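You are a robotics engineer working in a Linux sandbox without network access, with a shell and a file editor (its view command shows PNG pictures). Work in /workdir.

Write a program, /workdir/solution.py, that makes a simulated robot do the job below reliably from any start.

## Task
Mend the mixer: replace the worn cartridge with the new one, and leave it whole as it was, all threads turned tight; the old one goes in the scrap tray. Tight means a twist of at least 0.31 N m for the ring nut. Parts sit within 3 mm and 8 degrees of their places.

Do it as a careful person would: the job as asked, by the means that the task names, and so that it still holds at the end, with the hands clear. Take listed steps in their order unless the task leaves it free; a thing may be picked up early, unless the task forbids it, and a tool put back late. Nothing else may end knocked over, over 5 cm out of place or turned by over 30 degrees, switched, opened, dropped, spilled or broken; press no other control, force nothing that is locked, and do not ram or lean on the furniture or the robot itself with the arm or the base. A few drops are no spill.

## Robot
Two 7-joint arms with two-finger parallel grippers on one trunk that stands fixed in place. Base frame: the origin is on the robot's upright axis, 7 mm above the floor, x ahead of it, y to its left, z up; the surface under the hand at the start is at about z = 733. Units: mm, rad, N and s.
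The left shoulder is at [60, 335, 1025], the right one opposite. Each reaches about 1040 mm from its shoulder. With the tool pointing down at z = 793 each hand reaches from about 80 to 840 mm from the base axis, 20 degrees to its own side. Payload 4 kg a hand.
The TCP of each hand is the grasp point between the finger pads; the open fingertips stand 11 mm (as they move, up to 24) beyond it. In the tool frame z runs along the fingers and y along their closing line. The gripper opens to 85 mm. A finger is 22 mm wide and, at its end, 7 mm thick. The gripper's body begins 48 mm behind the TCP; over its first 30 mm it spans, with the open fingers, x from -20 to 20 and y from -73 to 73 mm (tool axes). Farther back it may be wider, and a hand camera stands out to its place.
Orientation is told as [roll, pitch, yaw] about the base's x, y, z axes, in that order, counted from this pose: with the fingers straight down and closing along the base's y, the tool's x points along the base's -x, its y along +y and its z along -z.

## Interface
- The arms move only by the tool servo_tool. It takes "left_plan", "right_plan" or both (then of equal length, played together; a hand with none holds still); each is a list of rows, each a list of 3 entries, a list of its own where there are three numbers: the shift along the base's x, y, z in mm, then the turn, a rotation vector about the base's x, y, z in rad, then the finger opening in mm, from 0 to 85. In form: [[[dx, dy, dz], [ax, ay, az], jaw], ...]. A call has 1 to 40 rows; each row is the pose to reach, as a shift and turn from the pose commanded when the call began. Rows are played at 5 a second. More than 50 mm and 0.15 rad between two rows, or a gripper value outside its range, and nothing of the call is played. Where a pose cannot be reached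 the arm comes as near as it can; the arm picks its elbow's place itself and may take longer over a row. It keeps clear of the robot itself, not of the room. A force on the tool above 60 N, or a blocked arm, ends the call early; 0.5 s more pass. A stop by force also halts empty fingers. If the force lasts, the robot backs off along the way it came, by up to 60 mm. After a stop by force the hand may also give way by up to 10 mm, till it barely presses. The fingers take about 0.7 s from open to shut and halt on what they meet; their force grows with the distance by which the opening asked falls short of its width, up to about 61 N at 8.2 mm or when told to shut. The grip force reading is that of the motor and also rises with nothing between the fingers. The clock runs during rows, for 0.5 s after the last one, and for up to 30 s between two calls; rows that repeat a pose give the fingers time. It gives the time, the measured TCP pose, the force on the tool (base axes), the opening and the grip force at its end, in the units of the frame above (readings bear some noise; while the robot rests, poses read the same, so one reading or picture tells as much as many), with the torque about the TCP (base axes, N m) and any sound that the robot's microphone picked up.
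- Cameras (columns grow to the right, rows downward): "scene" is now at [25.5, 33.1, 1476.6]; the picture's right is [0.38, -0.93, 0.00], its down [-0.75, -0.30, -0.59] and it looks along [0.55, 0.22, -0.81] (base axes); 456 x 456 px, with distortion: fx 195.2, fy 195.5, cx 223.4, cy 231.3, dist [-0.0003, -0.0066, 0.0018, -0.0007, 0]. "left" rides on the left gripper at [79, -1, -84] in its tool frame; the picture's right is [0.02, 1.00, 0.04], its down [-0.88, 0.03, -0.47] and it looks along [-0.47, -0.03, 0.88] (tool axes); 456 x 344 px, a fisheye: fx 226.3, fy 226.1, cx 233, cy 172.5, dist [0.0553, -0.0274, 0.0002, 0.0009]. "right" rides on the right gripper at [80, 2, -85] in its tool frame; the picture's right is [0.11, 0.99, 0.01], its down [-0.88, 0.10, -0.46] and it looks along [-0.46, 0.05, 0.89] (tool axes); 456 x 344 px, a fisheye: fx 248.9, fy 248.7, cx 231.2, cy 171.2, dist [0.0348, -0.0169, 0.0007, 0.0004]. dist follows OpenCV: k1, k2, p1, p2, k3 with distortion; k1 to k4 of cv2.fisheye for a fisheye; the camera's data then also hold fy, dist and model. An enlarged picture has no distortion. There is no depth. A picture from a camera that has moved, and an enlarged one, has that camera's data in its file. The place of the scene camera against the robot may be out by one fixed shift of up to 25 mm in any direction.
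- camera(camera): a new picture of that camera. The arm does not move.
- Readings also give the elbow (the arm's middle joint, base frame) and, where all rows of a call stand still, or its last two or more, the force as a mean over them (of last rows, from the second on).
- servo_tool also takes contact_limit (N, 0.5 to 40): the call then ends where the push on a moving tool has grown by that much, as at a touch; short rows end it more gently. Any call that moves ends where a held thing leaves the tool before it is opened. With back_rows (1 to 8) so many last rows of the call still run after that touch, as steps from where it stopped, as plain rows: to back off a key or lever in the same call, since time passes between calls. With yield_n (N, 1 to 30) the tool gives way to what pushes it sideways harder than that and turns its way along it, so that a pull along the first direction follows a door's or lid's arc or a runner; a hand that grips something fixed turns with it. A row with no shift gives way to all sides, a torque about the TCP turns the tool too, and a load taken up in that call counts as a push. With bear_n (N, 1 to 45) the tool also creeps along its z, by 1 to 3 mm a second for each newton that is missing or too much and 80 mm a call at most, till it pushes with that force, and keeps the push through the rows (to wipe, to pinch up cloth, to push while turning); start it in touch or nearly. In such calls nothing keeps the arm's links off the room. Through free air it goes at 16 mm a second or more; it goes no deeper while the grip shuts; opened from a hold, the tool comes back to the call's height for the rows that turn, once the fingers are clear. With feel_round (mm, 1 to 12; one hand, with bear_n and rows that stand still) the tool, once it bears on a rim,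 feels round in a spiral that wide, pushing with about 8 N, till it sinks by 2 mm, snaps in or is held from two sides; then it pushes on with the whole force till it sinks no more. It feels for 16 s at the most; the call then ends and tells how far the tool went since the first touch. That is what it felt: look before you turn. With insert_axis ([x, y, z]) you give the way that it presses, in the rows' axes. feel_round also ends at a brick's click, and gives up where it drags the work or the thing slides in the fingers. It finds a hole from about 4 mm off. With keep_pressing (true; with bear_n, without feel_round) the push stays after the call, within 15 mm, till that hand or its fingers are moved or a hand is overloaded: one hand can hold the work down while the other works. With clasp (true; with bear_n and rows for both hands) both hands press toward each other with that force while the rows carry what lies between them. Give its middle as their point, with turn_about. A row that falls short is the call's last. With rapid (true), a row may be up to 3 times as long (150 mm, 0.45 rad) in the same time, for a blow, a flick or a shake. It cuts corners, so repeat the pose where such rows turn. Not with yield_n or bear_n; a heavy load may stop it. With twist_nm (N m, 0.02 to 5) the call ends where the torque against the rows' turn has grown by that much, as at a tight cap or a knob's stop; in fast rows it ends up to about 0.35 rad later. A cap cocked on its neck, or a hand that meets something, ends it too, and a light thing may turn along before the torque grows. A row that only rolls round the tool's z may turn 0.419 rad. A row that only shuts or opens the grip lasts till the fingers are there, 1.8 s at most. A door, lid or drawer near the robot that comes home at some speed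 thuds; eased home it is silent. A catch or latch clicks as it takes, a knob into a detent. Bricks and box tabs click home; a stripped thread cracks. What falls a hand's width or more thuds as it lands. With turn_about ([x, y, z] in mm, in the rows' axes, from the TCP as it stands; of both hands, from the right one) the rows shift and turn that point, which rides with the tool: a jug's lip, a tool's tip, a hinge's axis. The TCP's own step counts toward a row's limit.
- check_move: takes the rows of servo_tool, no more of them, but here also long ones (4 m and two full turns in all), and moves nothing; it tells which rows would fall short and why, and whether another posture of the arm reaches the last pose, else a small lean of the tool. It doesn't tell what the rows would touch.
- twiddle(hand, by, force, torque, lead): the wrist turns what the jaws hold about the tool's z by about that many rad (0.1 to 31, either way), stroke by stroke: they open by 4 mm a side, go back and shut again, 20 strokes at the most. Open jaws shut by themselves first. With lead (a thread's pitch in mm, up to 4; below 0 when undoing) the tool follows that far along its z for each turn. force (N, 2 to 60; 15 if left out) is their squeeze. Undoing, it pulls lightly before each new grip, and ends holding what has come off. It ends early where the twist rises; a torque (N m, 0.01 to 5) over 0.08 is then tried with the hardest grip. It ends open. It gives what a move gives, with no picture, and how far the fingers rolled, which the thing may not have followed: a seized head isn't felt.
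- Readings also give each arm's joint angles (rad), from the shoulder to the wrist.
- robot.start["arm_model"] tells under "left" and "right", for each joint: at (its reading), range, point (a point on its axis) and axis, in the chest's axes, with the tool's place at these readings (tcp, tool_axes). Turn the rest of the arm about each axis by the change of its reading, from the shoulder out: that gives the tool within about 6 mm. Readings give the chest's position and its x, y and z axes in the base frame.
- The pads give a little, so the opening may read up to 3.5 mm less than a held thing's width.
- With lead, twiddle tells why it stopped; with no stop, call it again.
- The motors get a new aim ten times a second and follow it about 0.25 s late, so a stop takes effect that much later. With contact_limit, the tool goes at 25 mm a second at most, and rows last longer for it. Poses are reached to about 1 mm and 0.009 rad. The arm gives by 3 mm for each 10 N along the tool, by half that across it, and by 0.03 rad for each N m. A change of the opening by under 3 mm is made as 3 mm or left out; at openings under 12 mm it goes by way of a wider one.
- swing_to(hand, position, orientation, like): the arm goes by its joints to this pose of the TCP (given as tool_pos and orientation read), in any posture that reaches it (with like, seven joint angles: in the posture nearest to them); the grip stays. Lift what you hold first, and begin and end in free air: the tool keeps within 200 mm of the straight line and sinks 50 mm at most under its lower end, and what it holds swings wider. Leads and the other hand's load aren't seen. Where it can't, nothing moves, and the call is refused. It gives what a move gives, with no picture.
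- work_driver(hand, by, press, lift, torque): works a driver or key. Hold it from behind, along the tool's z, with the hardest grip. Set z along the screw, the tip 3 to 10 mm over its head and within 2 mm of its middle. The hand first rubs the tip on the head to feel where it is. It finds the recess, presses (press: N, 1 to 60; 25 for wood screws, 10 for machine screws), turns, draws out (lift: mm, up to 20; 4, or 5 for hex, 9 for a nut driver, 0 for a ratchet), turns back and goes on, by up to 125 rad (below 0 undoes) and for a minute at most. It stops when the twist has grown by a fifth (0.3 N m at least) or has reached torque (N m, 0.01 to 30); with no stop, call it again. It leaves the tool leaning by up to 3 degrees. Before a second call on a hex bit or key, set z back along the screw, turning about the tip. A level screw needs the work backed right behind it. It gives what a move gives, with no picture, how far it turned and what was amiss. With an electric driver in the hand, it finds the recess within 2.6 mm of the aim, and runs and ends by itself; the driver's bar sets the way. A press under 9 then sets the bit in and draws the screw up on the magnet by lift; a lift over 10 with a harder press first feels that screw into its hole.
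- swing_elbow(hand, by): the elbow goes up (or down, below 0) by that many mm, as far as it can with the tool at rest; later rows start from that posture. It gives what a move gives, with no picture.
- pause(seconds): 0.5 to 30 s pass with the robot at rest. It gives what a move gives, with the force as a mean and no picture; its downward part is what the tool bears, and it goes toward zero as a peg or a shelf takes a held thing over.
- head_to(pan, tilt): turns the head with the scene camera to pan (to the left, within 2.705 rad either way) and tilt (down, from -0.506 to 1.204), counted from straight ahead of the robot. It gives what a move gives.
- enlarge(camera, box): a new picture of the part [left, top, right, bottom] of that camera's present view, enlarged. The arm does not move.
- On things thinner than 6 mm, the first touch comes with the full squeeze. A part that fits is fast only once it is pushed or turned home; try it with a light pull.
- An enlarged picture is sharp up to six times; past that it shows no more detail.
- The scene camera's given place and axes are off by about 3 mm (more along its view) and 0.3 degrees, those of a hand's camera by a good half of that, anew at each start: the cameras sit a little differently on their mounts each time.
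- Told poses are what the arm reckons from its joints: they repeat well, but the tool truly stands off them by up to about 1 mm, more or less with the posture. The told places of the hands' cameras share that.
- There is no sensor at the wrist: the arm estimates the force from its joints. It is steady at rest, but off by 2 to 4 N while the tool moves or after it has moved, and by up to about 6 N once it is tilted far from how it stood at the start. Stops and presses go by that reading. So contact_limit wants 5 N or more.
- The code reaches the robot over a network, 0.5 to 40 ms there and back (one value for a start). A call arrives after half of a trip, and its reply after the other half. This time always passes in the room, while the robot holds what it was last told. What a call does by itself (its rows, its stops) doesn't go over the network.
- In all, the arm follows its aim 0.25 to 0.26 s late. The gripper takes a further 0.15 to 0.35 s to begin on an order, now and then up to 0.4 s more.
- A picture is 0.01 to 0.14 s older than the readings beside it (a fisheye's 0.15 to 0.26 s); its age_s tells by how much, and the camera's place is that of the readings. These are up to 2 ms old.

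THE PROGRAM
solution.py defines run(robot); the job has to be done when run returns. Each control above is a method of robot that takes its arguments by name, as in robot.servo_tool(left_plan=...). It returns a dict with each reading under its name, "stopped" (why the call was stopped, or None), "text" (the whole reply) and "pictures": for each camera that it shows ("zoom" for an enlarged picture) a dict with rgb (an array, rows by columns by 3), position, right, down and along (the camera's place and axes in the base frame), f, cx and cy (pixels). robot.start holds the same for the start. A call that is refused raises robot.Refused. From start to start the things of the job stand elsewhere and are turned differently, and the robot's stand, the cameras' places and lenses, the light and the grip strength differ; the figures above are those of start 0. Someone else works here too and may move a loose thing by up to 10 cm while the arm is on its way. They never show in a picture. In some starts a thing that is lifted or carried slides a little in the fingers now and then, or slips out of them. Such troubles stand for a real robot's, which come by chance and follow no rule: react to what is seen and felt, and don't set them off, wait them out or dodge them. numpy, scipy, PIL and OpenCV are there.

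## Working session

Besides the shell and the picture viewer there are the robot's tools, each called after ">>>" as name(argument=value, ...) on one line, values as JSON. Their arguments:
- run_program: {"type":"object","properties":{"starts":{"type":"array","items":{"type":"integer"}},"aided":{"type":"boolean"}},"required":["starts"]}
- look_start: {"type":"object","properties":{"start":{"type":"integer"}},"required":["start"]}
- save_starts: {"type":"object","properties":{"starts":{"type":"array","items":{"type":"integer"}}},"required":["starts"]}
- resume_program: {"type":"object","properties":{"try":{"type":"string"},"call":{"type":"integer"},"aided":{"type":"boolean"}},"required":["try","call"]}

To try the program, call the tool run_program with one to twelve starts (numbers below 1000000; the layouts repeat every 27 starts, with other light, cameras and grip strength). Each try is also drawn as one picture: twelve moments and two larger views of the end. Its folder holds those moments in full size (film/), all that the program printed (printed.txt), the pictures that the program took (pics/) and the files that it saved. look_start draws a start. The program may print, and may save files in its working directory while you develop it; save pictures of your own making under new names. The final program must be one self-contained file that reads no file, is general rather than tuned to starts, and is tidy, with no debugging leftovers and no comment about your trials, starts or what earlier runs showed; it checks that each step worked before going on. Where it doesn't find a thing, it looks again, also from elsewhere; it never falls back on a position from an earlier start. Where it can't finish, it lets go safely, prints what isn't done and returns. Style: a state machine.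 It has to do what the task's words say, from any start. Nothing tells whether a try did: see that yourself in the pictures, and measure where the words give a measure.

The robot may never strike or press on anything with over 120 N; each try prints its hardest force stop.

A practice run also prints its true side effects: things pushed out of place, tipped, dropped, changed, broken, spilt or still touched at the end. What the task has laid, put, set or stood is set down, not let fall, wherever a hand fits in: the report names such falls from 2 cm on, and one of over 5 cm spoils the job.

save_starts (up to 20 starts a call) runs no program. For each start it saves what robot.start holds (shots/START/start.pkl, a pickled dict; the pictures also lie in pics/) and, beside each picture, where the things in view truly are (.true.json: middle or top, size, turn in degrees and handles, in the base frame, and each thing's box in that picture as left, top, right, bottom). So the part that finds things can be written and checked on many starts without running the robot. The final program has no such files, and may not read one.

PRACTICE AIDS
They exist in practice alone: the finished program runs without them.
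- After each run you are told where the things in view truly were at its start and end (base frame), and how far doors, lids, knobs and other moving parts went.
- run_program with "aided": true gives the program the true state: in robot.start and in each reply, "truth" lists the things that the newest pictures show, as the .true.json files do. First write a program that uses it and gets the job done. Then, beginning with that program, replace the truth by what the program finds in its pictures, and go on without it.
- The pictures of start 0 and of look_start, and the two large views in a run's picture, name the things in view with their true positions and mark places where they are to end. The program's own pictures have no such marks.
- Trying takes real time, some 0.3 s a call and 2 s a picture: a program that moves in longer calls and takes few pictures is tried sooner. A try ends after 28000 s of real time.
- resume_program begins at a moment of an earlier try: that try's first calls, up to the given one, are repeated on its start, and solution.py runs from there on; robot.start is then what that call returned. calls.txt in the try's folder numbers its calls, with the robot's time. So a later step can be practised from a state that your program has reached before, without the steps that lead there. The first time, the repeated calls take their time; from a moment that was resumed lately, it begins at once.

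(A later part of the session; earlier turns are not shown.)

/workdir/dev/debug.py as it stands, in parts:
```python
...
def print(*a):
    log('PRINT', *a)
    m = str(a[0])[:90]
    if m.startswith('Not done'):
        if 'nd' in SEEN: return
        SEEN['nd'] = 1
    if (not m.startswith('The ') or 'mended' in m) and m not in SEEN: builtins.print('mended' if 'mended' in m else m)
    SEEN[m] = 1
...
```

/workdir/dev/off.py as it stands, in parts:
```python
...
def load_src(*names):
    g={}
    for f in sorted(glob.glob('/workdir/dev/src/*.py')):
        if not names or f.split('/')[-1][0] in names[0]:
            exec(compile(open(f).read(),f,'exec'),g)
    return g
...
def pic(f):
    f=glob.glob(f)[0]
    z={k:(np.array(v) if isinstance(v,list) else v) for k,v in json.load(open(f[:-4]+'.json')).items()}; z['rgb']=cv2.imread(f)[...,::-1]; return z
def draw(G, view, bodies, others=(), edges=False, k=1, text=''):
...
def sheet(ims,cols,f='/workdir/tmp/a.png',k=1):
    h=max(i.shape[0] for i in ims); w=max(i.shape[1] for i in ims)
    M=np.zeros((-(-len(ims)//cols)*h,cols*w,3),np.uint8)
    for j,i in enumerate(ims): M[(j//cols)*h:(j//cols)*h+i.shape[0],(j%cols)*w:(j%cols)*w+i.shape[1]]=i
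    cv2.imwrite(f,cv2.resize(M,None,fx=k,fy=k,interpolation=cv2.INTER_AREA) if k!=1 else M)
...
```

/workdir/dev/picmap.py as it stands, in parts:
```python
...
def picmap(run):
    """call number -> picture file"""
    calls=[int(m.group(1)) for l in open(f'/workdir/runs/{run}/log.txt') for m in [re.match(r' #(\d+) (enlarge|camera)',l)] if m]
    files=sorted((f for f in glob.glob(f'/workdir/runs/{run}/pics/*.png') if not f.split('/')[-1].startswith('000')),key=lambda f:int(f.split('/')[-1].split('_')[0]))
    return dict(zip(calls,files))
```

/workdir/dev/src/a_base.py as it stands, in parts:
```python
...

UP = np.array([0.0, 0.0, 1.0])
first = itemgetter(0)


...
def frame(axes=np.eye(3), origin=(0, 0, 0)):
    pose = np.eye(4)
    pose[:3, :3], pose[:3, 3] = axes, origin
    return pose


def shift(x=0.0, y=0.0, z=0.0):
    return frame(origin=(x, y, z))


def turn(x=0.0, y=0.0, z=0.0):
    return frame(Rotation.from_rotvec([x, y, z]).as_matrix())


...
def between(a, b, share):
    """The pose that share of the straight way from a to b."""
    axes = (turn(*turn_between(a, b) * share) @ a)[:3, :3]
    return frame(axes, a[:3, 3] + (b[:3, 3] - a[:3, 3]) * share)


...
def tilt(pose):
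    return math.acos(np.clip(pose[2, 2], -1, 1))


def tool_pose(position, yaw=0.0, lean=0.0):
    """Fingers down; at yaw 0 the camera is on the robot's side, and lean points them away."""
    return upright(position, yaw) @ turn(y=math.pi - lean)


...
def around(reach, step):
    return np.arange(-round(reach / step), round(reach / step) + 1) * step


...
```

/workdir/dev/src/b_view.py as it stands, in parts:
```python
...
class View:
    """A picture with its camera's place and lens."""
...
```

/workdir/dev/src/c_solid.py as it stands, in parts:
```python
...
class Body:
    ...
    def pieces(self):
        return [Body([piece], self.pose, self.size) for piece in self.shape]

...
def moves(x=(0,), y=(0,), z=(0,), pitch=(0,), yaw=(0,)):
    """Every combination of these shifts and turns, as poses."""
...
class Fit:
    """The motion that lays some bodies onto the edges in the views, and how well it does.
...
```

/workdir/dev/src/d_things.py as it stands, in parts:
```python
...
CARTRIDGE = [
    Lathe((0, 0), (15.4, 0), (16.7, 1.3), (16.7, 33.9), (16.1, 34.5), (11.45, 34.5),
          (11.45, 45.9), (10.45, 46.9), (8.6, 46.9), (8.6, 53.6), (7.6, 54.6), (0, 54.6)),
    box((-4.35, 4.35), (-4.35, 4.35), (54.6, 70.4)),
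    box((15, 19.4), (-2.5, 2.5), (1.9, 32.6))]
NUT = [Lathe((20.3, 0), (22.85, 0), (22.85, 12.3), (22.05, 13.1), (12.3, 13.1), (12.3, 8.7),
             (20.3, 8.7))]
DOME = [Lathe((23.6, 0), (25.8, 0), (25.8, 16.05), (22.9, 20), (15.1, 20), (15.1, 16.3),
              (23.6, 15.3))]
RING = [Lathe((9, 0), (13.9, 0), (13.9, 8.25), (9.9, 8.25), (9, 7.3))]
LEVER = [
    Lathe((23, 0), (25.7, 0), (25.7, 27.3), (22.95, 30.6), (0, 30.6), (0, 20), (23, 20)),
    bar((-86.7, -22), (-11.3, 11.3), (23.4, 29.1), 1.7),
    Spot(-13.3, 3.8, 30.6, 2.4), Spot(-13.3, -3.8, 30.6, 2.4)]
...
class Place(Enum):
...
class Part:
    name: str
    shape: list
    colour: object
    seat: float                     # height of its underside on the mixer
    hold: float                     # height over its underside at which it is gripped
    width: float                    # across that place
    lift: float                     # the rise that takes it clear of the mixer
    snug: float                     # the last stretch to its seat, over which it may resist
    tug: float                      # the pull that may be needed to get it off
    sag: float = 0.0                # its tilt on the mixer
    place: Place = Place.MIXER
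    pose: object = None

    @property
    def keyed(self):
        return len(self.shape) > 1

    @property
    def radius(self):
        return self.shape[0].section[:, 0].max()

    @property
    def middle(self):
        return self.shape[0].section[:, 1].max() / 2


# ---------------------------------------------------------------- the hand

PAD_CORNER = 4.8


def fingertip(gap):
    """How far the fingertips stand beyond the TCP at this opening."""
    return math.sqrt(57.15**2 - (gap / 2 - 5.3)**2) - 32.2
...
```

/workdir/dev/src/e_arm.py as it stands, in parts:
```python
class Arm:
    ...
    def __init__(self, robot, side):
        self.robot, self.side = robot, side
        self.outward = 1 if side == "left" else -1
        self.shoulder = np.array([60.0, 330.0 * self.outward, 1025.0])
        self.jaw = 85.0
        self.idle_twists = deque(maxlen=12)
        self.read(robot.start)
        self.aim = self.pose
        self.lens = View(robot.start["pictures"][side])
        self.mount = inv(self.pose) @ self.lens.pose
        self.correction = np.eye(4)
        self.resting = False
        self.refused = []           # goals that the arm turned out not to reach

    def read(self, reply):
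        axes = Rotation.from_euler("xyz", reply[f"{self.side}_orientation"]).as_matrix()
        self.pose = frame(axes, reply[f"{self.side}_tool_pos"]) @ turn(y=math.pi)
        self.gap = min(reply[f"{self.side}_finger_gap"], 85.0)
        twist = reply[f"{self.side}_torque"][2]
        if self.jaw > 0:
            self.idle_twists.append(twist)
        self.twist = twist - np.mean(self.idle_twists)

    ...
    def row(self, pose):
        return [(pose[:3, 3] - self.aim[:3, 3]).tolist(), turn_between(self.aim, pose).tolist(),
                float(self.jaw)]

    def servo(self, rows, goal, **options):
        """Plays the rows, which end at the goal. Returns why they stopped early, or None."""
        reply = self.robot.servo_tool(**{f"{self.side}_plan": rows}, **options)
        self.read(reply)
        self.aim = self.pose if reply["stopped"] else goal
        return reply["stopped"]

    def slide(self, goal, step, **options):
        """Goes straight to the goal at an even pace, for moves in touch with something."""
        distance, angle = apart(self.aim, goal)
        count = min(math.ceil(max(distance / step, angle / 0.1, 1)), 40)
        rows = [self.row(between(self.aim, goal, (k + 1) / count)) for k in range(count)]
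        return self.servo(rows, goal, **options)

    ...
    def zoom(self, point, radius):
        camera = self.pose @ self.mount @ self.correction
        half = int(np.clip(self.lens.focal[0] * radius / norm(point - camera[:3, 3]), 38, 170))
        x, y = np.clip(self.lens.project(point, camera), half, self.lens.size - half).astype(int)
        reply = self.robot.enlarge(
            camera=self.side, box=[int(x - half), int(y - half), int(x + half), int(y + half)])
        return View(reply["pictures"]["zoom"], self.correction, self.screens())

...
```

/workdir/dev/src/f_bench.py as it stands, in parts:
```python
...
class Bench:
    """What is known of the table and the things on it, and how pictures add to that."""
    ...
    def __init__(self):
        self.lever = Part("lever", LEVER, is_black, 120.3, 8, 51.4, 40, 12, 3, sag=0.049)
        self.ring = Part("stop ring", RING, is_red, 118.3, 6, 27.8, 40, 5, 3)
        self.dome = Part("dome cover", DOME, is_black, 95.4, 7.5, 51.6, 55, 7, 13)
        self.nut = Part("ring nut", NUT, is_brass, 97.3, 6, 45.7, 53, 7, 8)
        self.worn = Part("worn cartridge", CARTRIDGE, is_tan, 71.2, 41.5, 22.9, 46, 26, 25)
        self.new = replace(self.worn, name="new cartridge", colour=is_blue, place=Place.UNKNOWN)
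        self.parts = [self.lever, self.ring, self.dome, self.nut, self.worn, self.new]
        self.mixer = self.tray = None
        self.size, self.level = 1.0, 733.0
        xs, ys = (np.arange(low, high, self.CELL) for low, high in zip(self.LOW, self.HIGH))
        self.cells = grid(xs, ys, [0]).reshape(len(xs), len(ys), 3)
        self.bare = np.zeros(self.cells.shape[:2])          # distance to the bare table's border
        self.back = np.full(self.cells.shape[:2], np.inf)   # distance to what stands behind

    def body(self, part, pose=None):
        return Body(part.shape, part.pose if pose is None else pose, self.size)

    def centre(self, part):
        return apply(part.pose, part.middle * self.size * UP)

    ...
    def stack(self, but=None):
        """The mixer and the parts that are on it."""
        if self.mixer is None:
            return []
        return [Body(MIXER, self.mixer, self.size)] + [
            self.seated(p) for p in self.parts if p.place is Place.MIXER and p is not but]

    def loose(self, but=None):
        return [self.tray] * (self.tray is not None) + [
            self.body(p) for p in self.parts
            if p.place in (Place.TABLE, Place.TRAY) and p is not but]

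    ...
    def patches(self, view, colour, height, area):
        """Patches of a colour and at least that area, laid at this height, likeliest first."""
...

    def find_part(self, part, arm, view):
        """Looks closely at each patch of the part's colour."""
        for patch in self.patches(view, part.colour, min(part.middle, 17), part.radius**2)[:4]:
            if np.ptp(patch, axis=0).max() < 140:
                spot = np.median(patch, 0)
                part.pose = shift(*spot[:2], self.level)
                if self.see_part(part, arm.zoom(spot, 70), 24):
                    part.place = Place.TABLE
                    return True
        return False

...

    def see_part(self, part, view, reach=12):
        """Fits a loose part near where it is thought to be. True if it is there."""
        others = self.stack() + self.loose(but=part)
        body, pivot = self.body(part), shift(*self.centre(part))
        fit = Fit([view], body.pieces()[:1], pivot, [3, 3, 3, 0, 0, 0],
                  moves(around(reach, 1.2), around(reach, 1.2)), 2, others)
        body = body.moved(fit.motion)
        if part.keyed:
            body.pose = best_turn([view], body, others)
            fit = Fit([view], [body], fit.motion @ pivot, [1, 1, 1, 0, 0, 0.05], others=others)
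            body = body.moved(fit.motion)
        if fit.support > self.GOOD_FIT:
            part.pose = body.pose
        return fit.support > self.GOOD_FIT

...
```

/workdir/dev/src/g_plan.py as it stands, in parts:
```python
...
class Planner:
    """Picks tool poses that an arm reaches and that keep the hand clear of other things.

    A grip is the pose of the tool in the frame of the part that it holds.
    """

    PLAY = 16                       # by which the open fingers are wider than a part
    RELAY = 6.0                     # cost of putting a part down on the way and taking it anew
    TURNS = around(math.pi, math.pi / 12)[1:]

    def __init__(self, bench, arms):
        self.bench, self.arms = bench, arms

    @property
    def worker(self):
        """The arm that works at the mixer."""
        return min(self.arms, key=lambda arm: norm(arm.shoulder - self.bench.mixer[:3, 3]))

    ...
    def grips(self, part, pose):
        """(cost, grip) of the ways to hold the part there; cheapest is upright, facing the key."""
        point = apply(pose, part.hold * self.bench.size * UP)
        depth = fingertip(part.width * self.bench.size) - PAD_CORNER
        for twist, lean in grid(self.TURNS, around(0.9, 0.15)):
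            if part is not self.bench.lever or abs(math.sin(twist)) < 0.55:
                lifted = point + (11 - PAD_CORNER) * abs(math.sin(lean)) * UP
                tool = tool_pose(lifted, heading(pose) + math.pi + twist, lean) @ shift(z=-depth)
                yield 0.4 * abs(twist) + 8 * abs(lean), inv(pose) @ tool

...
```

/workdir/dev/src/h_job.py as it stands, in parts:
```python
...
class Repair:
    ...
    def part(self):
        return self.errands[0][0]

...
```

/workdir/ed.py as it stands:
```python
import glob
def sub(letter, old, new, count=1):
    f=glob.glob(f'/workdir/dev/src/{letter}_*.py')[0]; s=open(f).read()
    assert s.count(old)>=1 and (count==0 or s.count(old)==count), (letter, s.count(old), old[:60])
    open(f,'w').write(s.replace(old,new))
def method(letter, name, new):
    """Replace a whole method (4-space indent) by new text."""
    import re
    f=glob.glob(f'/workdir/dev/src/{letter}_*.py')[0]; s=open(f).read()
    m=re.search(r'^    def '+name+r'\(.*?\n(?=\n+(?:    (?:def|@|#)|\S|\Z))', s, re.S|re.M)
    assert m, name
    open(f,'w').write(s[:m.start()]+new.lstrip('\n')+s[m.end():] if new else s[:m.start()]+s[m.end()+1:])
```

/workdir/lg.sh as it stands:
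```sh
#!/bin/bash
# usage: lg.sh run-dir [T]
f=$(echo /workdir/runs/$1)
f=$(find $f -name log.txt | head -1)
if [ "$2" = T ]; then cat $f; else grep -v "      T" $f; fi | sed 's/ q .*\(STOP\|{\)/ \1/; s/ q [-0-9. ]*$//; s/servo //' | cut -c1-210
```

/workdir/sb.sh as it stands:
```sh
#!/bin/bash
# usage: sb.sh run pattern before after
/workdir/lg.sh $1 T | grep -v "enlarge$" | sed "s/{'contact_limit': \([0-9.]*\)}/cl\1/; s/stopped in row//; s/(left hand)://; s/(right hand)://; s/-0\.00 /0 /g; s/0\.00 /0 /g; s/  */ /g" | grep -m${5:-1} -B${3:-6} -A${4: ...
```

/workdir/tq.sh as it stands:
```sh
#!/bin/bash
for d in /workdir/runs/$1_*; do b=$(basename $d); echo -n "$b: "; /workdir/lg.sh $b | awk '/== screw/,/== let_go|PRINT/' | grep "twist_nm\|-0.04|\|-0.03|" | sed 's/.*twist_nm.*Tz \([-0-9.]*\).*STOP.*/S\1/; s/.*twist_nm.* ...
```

```bash
cd /workdir && for s in 0 1 2 3 4 5 6 8 10 11 12 13; do echo -n "$s: "; awk '/^== /{st=$2" "$3} /heard/{match($0,/heard.: .[^\x27]*/); printf "%s:%s; ", st, substr($0,RSTART+9,RLENGTH-9)}' runs/020_start$s/log.txt; echo; done; ./tq.sh 020 | cut -c1-700;  ./lg.sh 020_start13 T | awk '/== screw/,/== let_go|PRINT/' | grep -m1 -B4 -A22 STOP | sed 's/-0\.00 /0 /g; s/0\.00 /0 /g; s/0\.0 0\.0 /0 0 /; s/  */ /g' | cut -c1-150
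```

```text
0: lift dome:pop; fit dome:snap; 
1: lift dome:pop; fit new:thud; 
2: lift dome:pop; scrap worn:thud; 
3: lift dome:pop; fit dome:snap; 
4: lift dome:pop; fit dome:snap; 
5: lift dome:pop; 
6: lift dome:pop; fit dome:snap; 
8: lift dome:pop; scrap worn:thud; fit stop:thud; 
10: lift dome:pop; fit dome:snap; 
11: lift dome:pop; 
12: lift dome:pop; 
13: lift dome:pop; fit dome:snap; 
020_start0: [.02] [.17] [-.02] [-.02] [.08] [-.02] S-.56 .66 .73 .83 
020_start1: 
020_start10: [.01] [-.08] [.09] [-.03] [-.03] [-.15] S-.59 .1 .4 .63 .64 
020_start11: [.14] [.01] [.18] S.03 .12 .09 .13 [.13] [-.02] [.07] S-.43 .2 .15 .49 .74 .81 
020_start12: [.32] [.12] [.01] [.08] [.17] [.31] [.22] [.08] S.0 .07 .08 .16 S.22 .21 .05 .42 S-.22 .48 .74 1.0 
020_start13: [.02] [-.15] [.0] [-.13] [.0] [-.03] [-.09] [.17] S-.12 .4 .38 .38 .44 .12 .17 .25 .15 .01 .36 .18 .36 .38 .18 .18 .11 .3 .18 S-.26 .55 .26 .38 .26 .13 .19 .08 .18 .11 .01 -.21 S-.25 .31 .26 .32 -.01 .13 -.24 S-.4 .0 .02 -.14 S-.51 .13 -.04 .1 S-.5 .39 .44 .51 .25 .21 .19 .04 .09 .19 .0 -.21 S-.51 .33 .13 .2 .2 .3 .03 .29 .09 -.3 [-.15] [-.18] [-.09] [.09] [-.07] [-.16] [-.1] S-.32 .14 .38 .05 .34 .3 .36 .3 .26 -.19 .3 .19 .13 -.14 -.13 S-.37 .22 .36 .34 .45 .15 .02 .18 .04 .04 .06 .18 .02 .2 .23 .45 .49 .23 .28 
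020_start2: 
020_start3: [.04] [-.17] [.02] [-.15] [-.04] [.09] [-.09] S-.57 -.24 .19 -.15 S-.79 .71 .45 .9 
020_start4: [.02] [-.01] [.11] [.15] [.08] [.06] [.07] [.01] S.06 .64 .56 .82 
020_start5: [.14] [-.06] [.13] [-.01] [-.04] [.05] [-.13] [.0] [-.07] [-.07] [-.06] [-.03] [-.07] [-.04] [-.1] [-.04] [-.15] [.07] 
020_start6: [.07] [.07] [-.09] [.06] [-.09] [-.09] [-.01] S-.17 .31 .35 .33 .56 .66 .71 
020_start8: [.0] [.01] [-.02] [.12] [.16] [.05] [.05] S.14 .08 .15 .1 S-.25 .4 .46 .73 .15 .61 .75 .82 
 #249 l t413.6 1x[0 0 1.3|0 0 0.00|0] -> 628.3 141.4 847.2 | -0.002 0.003 1.068 F 2.5 2.0 -0.4 Tz 0.13 gap 43.9
 #250 l t414.9 2x[0 0 0.0|0 0 0.00|57] -> 626.2 138.4 847.2 | -0.003 0.003 1.060 F 0.4 -0.7 -1.3 Tz -0.06 gap 56.4
 #251 l t418.2 10x[0 0 0.0|0 0 2.80|57] -> 626.2 137.7 847.0 | 0.000 0.007 -2.421 F 0.4 -0.6 -1.2 Tz -0.07 gap 56.4
 #252 l t420.2 2x[0 0 0.0|0 0 0.00|0] -> 625.6 137.7 846.6 | -0.004 0.005 -2.421 F -2.0 -0.3 -0.4 Tz 0.04 gap 43.9
 #253 l t424.1 20x[0 0 -2.0|0 0 -2.80|0] {'twist_nm': 0.35} -> 627.3 139.9 846.4 | -0.004 0.011 2.494 F 2.3 0.0 -1.3 Tz -0.12 gap 44.4 STOP stopped in
 T ring nut [628.0, 139.0, 832.0] -123.0 0 [825.0, 838.0]
 #254 l t425.2 3x[0 0 0.0|0 0 -0.04|0] -> 627.0 140.0 846.5 | -0.002 0.016 2.484 F 3.1 -1.5 -0.7 Tz 0.4 gap 44.4
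 #255 l t426.4 3x[0 0 0.0|0 0 -0.04|0] -> 626.2 140.2 846.6 | 0.000 0.016 2.444 F 3.0 -1.1 -2.3 Tz 0.38 gap 44.4
 #256 l t427.4 3x[0 0 0.0|0 0 -0.04|0] -> 625.8 140.5 846.5 | -0.002 0.014 2.408 F 1.9 -2.1 0.0 Tz 0.38 gap 44.4
 #257 l t428.6 3x[0 0 0.0|0 0 -0.04|0] -> 625.7 141.0 846.6 | -0.002 0.014 2.371 F 0.5 0.1 -0.6 Tz 0.44 gap 44.4
 #258 l t429.6 3x[0 0 0.0|0 0 -0.04|0] -> 625.8 141.1 846.6 | -0.002 0.014 2.335 F 0.5 -0.6 -1.0 Tz 0.12 gap 44.4
 #259 l t430.8 3x[0 0 0.0|0 0 -0.04|0] -> 625.8 141.2 846.6 | -0.002 0.014 2.297 F 0.3 -0.8 -1.5 Tz 0.17 gap 44.4
 #260 l t431.9 3x[0 0 0.0|0 0 -0.04|0] -> 625.9 141.2 846.5 | -0.001 0.012 2.258 F 1.1 1.5 -1.5 Tz 0.25 gap 44.4
 #261 l t433.0 3x[0 0 0.0|0 0 -0.04|0] -> 626.4 140.8 846.3 | -0.002 0.010 2.224 F 1.8 0.3 -1.1 Tz 0.15 gap 44.4
 #262 l t434.1 3x[0 0 0.0|0 0 -0.04|0] -> 626.5 140.8 846.3 | -0.002 0.012 2.191 F 0.6 -0.8 -1.1 Tz 0.01 gap 43.9
 #263 l t435.2 3x[0 0 0.0|0 0 -0.04|0] -> 626.3 141.1 846.3 | -0.002 0.010 2.159 F -0.3 -0.3 -1.5 Tz 0.36 gap 43.9
 T ring nut [628.0, 139.0, 832.0] -124.0 0 [825.0, 838.0]
 #264 l t436.3 3x[0 0 0.0|0 0 -0.04|0] -> 626.6 140.7 846.2 | -0.002 0.011 2.128 F 1.2 2.1 -1.9 Tz 0.18 gap 43.9
 #265 l t437.4 3x[0 0 0.0|0 0 -0.04|0] -> 626.5 141.0 846.2 | 0.000 0.008 2.096 F 1.1 2.3 -0.1 Tz 0.36 gap 43.9
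 #266 l t438.5 3x[0 0 0.0|0 0 -0.04|0] -> 627.0 140.3 846.3 | -0.002 0.007 2.054 F 1.0 2.4 0.4 Tz 0.38 gap 44.4
 #267 l t439.6 3x[0 0 0.0|0 0 -0.04|0] -> 627.1 140.0 846.3 | -0.002 0.007 2.021 F 2.5 -0.9 -0.7 Tz 0.18 gap 44.4
 #268 l t440.7 3x[0 0 0.0|0 0 -0.04|0] -> 627.1 140.2 846.2 | 0.000 0.007 1.988 F 0.5 0.7 -0.5 Tz 0.18 gap 44.4
 #269 l t441.8 3x[0 0 0.0|0 0 -0.04|0] -> 627.1 140.2 846.2 | 0.000 0.007 1.949 F -0.2 0.6 0.0 Tz 0.11 gap 44.4
 #270 l t442.9 3x[0 0 0.0|0 0 -0.04|0] -> 627.1 140.3 846.1 | 0.000 0.007 1.914 F 1.7 -0.6 -0.7 Tz 0.3 gap 44.4
 #271 l t444.0 3x[0 0 0.0|0 0 -0.04|0] -> 627.2 140.2 846.1 | 0.000 0.007 1.876 F 0.1 -0.3 -1.1 Tz 0.18 gap 44.4
 #272 l t444.7 1x[0 0 0.3|0 0 0.00|0] -> 627.2 140.2 846.1 | 0.002 0.007 1.874 F -0.1 -0.5 -0.6 Tz 0.14 gap 44.4
 #273 l t446.0 2x[0 0 0.0|0 0 0.00|57] -> 627.2 140.2 846.8 | 0.000 0.007 1.866 F 0.8 0.3 -1.3 Tz -0.11 gap 56.9
```

```bash
cd /workdir && for s in 1 8; do ./sb.sh 020_start$s "tray is not seen" 3 1 3; done; ./sb.sh 020_start12 "lever is not seen" 7 0; ./sb.sh 020_start6 "catches" 12 0;
```

```text
 #147 l t237.3 5x[0.2 0.1 -49.2|0 0 0.00|0] -> 671.7 -219.6 887.3 | 0.007 0.738 2.164 F -0.3 0.3 1.1 Tz -0.04 gap 22.3
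 T worn cartridge [678.0, -231.0, 861.0] -116.0 1 [825.0, 897.0]
 #148 camera
PRINT Setback in SCRAP: the scrap tray is not seen where it was
== recover worn cartridge call 148 t 237.3 cpu 20 size 0.9848 level 747.5
--
 #152 l t241.8 5x[0.3 0.0 -41.2|0 0 -0.00|0] -> 686.4 -229.6 891.7 | 0.007 0.738 2.164 F 0.6 -1.7 1.4 Tz 0.09 gap 22.3
 T worn cartridge [692.0, -241.0, 866.0] -116.0 1 [830.0, 901.0]
 #153 camera
PRINT Setback in SCRAP: the scrap tray is not seen where it was
== recover worn cartridge call 153 t 241.8 cpu 20 size 0.9848 level 747.5
--
 #157 l t246.1 5x[-0.2 -0.2 -45.9|0 0 -0.00|0] -> 691.4 -236.5 892.3 | 0.008 0.738 2.164 F 0.2 -0.1 2.3 Tz 0.0 gap 22.3
 T worn cartridge [698.0, -248.0, 866.0] -116.0 1 [830.0, 902.0]
 #158 camera
PRINT Setback in SCRAP: the scrap tray is not seen where it was
== recover worn cartridge call 158 t 246.1 cpu 20 size 0.9848 level 747.5
 #147 l t245.6 5x[-0.1 -0.1 -53.1|0 0 -0.00|0] -> 723.8 -134.9 870.4 | 0.006 0.895 2.497 F -1.7 1.0 0.4 Tz 0.05 gap 22.5
 T worn cartridge [737.0, -146.0, 847.0] -112.0 0 [811.0, 882.0]
 #148 camera
PRINT Setback in SCRAP: the scrap tray is not seen where it was
== recover worn cartridge call 148 t 245.6 cpu 21 size 0.9785 level 738.4
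--
 #152 l t250.1 5x[-0.0 0.1 -40.6|0 0 0.00|0] -> 753.4 -150.7 875.8 | -0.007 0.889 2.489 F 0.5 1.1 -0.2 Tz -0.09 gap 22.5
 T worn cartridge [767.0, -161.0, 852.0] -112.0 0 [817.0, 887.0]
 #153 camera
PRINT Setback in SCRAP: the scrap tray is not seen where it was
== recover worn cartridge call 153 t 250.1 cpu 21 size 0.9785 level 738.4
--
 #157 l t254.7 5x[-0.1 0.3 -46.3|0 0 0.00|0] -> 769.2 -160.7 875.6 | 0.005 0.892 2.498 F 2.4 1.1 1.2 Tz -0.09 gap 22.5
 T worn cartridge [782.0, -171.0, 852.0] -112.0 0 [817.0, 887.0]
 #158 camera
PRINT Setback in SCRAP: the scrap tray is not seen where it was
== recover worn cartridge call 158 t 254.7 cpu 21 size 0.9785 level 738.4
== choose lever call 324 t 515.4 cpu 38 size 0.9755 level 732.5
== pick_up lever call 324 t 515.4 cpu 38 size 0.9755 level 732.5
 #326 l t517.8 7x[-134.7 3.6 0.0|0.03 0 -0.01|66] -> 560.7 198.4 912.1 | 0.007 0.007 1.613 F 1.3 1.2 -2.3 Tz 0.17 gap 66.0
 #327 l t519.8 7x[-0.0 0.3 -115.0|0 0 -0.00|66] -> 561.2 199.1 796.9 | 0.005 -0.002 1.613 F -0.5 -0.7 0.0 Tz -0.01 gap 66.0
 T mixer lever [549.0, 164.0, 748.0] -88.0 0 [733.0, 763.0]
 fit see_part sup 0.07 d [ 1.31 -12.11 0.22] deg [0. 0. 0.] at [562. 186.97 733.27] yaw -87.7 cpu 0.2
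 fit see_part sup 0.08 d [ 0.04 -0.05 0.05] deg [0. 0. 0.08] at [562.04 186.92 733.32] yaw 96.3 cpu 0.1
PRINT Setback in PICK_UP: the lever is not seen where it should be
 fit see_held sup 0.64 d [-0.39 -0.26 0.42] deg [-0.02 0.65 -0. ] at [ 632.35 -102.67 893.37] yaw -83.7 cpu 0.1
 fit see_mixer sup 0.56 d [-0.03 -0.19 -0.38] deg [-0.05 -0.04 0.02] at [ 632.1 -102.08 731.43] yaw -83.8 cpu 0.2
 #335 r t539.2 3x[-0.3 0.3 -5.9|0.01 0 -0.00|0] -> 632.1 -102.9 906.1 | 0.002 0.004 1.681 F 0.0 0.7 1.4 Tz 0.1 gap 26.8
 T stop ring [632.0, -104.0, 892.0] -84.0 0 [888.0, 897.0]
 #336 r t541.9 11x[-0.1 0.2 -41.0|0 0 -0.00|0] cl6.0 -> 632.7 -101.9 876.7 | 0.002 0.004 1.681 F -0.6 0.6 2.7 Tz 0.1 gap 26.8 STOP 11 the force on the tool c
 T stop ring [633.0, -103.0, 863.0] -84.0 0 [858.0, 867.0]
 T ring nut [632.0, -103.0, 839.0] -162.0 0 [833.0, 846.0]
 #337 r t549.4 1x[0.0 0.0 0.0|0 0 0.00|0] {'bear_n': 10, 'feel_round': 3} -> 631.6 -102.9 876.9 | -0.017 -0.012 1.674 F 1.6 0.6 1.2 Tz -0.03 gap 26.8 {'the right too
 T new cartridge [632.0, -105.0, 843.0] -84.0 0 [806.0, 879.0]
 T stop ring [632.0, -104.0, 863.0] -84.0 1 [858.0, 868.0]
 #338 r t550.4 3x[0.0 0.0 -11.5|-0.01 0.01 0.01|0] cl6.0 -> 631.7 -102.8 876.9 | -0.012 -0.007 1.674 F 0.3 0.6 1.2 Tz -0.07 gap 26.8 STOP 3 the force on the tool ch
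 T stop ring [632.0, -104.0, 863.0] -84.0 1 [858.0, 867.0]
PRINT Setback in FIT: the stop ring catches 5 mm over its seat
```

```bash
cd /workdir
cp -r dev/src dev/src_020 && python - <<'E'
from ed import *
sub('a','UP = np.array([0.0, 0.0, 1.0])\n','UP = np.array([0.0, 0.0, 1.0])\nTURNS = np.arange(-11, 13) * math.pi / 12\n')
sub('g','    TURNS = around(math.pi, math.pi / 12)[1:]\n','')
sub('g','self.TURNS','TURNS',0)
# parts
sub('d','''    width: float                    # across that place
''','''    waist: float                    # its width there
    foot: float                     # height over its underside at which it is gripped if fallen
''')
sub('d','''    sag: float = 0.0 ''','''    push: float = 12.0              # the push with which it is put on
    sag: float = 0.0 ''')
sub('d','''        return self.shape[0].section[:, 1].max() / 2
''','''        return self.shape[0].section[:, 1].max() / 2

    @property
    def fallen(self):
        return self.place is not Place.MIXER and self.pose is not None and tilt(self.pose) > 0.8

    @property
    def width(self):
        return 2 * self.radius if self.fallen else self.waist
''')
sub('f','''        self.lever = Part("lever", LEVER, is_black, 120.3, 8, 51.4, 40, 12, 3, sag=0.049)
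        self.ring = Part("stop ring", RING, is_red, 118.3, 6, 27.8, 40, 5, 3)
        self.dome = Part("dome cover", DOME, is_black, 95.4, 7.5, 51.6, 55, 7, 13)
        self.nut = Part("ring nut", NUT, is_brass, 97.3, 6, 45.7, 53, 7, 8)
        self.worn = Part("worn cartridge", CARTRIDGE, is_tan, 71.2, 41.5, 22.9, 46, 26, 25)
''','''        self.lever = Part("lever", LEVER, is_black, seat=120.3, hold=8, waist=51.4, foot=8,
                          lift=40, snug=12, tug=3, sag=0.049)
        self.ring = Part("stop ring", RING, is_red, seat=118.3, hold=6, waist=27.8, foot=2,
                         lift=40, snug=6.5, tug=3)
        self.dome = Part("dome cover", DOME, is_black, seat=95.4, hold=7.5, waist=51.6, foot=7.5,
                         lift=55, snug=7, tug=13)
        self.nut = Part("ring nut", NUT, is_brass, seat=97.3, hold=6, waist=45.7, foot=6,
                        lift=53, snug=7, tug=8)
        self.worn = Part("worn cartridge", CARTRIDGE, is_tan, seat=71.2, hold=41.5, waist=22.9,
                         foot=15, lift=46, snug=26, tug=18, push=50)
''')
# arm
sub('e','''        self.idle_twists = deque(maxlen=12)
''','''        self.idle_twists = deque(maxlen=12)
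        self.heard = ""
''')
sub('e','''        twist = reply[f"{self.side}_torque"][2]
''','''        self.force = reply[f"{self.side}_wrist_force"]
        self.heard += str(reply.get("heard", ""))
        twist = reply[f"{self.side}_torque"][2]
''')
method('e','rest','''
    def bear_down(self, force, floor):
        """Pushes down step by step, giving way sideways, up to that force, height or a snap."""
        for _ in range(30):
            x, y, z = self.force
            if z > force or self.pose[2, 3] < floor or "snap" in self.heard:
                break
            goal = shift(0.2 * x, 0.2 * y, -min(5, 1 + 0.6 * (force - z))) @ self.aim
            if self.servo([self.row(between(self.aim, goal, s)) for s in (0.5, 1, 1)], goal):
                break
        self.slide(frame(self.aim[:3, :3], self.pose[:3, 3]), 8)

    def swing(self, goal, **options):
        """Goes to the goal by the joints, high above the table."""
        angles = Rotation.from_matrix((goal @ turn(y=math.pi))[:3, :3]).as_euler("xyz")
        self.read(self.robot.swing_to(hand=self.side, position=goal[:3, 3].tolist(),
                                      orientation=angles.tolist(), **options))
        self.aim, self.resting = self.pose, False

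    def rest(self):
        """Swings to the arm's own side, with the elbow up."""
        bearing = 0.5 * self.outward
        position = self.shoulder + [430 * math.cos(bearing), 430 * math.sin(bearing), 75]
        spin = math.copysign(1.7, self.spin(self.pose))
        self.swing(tool_pose(position, bearing + math.pi + spin),
                   like=[-0.5, 0.3, 0, 1.4, 0, 1.5, -spin * self.outward])
        self.resting = True
''')
# bench
method('f','find_part','''
    def find_part(self, part, arm, view):
        """Looks closely at each patch of the part's colour."""
        for patch in self.patches(view, part.colour, min(part.middle, 17), part.radius**2)[:4]:
            spot = np.median(patch, 0)
            if np.ptp(patch, axis=0).max() < 140 and self.see_stance(part, [arm.zoom(spot, 70)], spot):
                part.place = Place.TABLE
                return True
        return False
''')
sub('f','''    def see_part(self, part, view, reach=12):''','''    def see_stance(self, part, views, spot):
        """Fits the part near this spot upright, upside down and on its side. True if it is there."""
        def attempt(height, tip, yaw):
            pivot = shift(*spot[:2], self.level + height * self.size)
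            pose = pivot @ turn(z=yaw) @ turn(y=tip) @ shift(z=-part.middle * self.size)
            fit = Fit(views, self.body(part, pose).pieces()[:1], pivot, [3, 3, 3, 0.05, 0.05, 0.15],
                      moves(around(28, 2), around(28, 2)), 3, self.stack() + self.loose(but=part))
            return fit.support, fit.motion @ pose

        stances = [(part.middle, 0, 0), (part.middle, math.pi, 0),
                   *((part.radius, math.pi / 2, yaw) for yaw in TURNS)]
        _, part.pose = max((attempt(*stance) for stance in stances), key=first)
        return self.see_part(part, views[-1], 2)

    def see_part(self, part, view, reach):''')
E
cat > dev/t_stance.py <<'E'
import sys; sys.path.insert(0,'/workdir/dev')
from off import *; from picmap import picmap
G=load_src('abcdef'); globals().update(G)
ims=[]
for run,calls,name,spot,size,level in [('020_start5',[128],'nut',(585,335),.9887,733.8),('020_start5',[132],'nut',(585,335),.9887,733.8),('020_start5',[224],'nut',(585,335),.9887,733.8),('020_start5',[132,224],'nut',(585,335),.9887,733.8),('020_start2',[158],'worn',(727,53),1.0186,745.4),('020_start2',[170],'worn',(725,50),1.0186,745.4),('020_start1',[387],'new',(604,119),.9848,747.5),('020_start1',[395],'new',(605,119),.9848,747.5)]:
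    b=Bench(); b.size,b.level=size,level; p=getattr(b,name); pm=picmap(run)
    vs=[View(pic(pm[c])) for c in calls]; t=time.time()
    sup=[]; f0=Fit.__init__
    def spy(s,*a,**k): f0(s,*a,**k); sup.append(s.support)
    Fit.__init__=spy; ok=b.see_stance(p,vs,np.array(spot)); Fit.__init__=f0
    print(name,ok,b.centre(p),round(np.degrees(tilt(p.pose))),np.round(sup[:2],2),np.round(sorted(sup[2:26])[-4:],2),np.round(sup[26:],2),round(time.time()-t,1))
    ims.append(draw(G,vs[-1],[b.body(p)]))
sheet(ims,4,k=0.85)
E
python dev/t_stance.py
```

```text
nut True [580.8  338.55 741.52] 178 [0.38 0.42] [0.14 0.15 0.16 0.16] [0.42] 0.8
nut True [581.79 338.41 737.48] 179 [0.4  0.57] [0.17 0.18 0.19 0.19] [0.61] 0.9
nut True [580.39 335.94 737.97] 179 [0.47 0.67] [0.18 0.21 0.22 0.24] [0.68] 0.9
nut True [580.59 335.74 738.41] 176 [0.39 0.44] [0.15 0.15 0.15 0.15] [0.49] 1.7
worn True [730.62  56.02 765.79] 88 [0.09 0.21] [0.2  0.27 0.27 0.5 ] [0.5  0.49] 1.2
worn False [731.13  53.25 763.2 ] 89 [0.08 0.14] [0.17 0.19 0.33 0.36] [0.36 0.35] 1.2
new True [603.35 128.01 765.08] 90 [0.1  0.17] [0.23 0.27 0.41 0.55] [0.55 0.55] 1.2
new True [603.73 127.44 765.34] 90 [0.13 0.24] [0.2  0.28 0.28 0.62] [0.62 0.64] 1.1
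```

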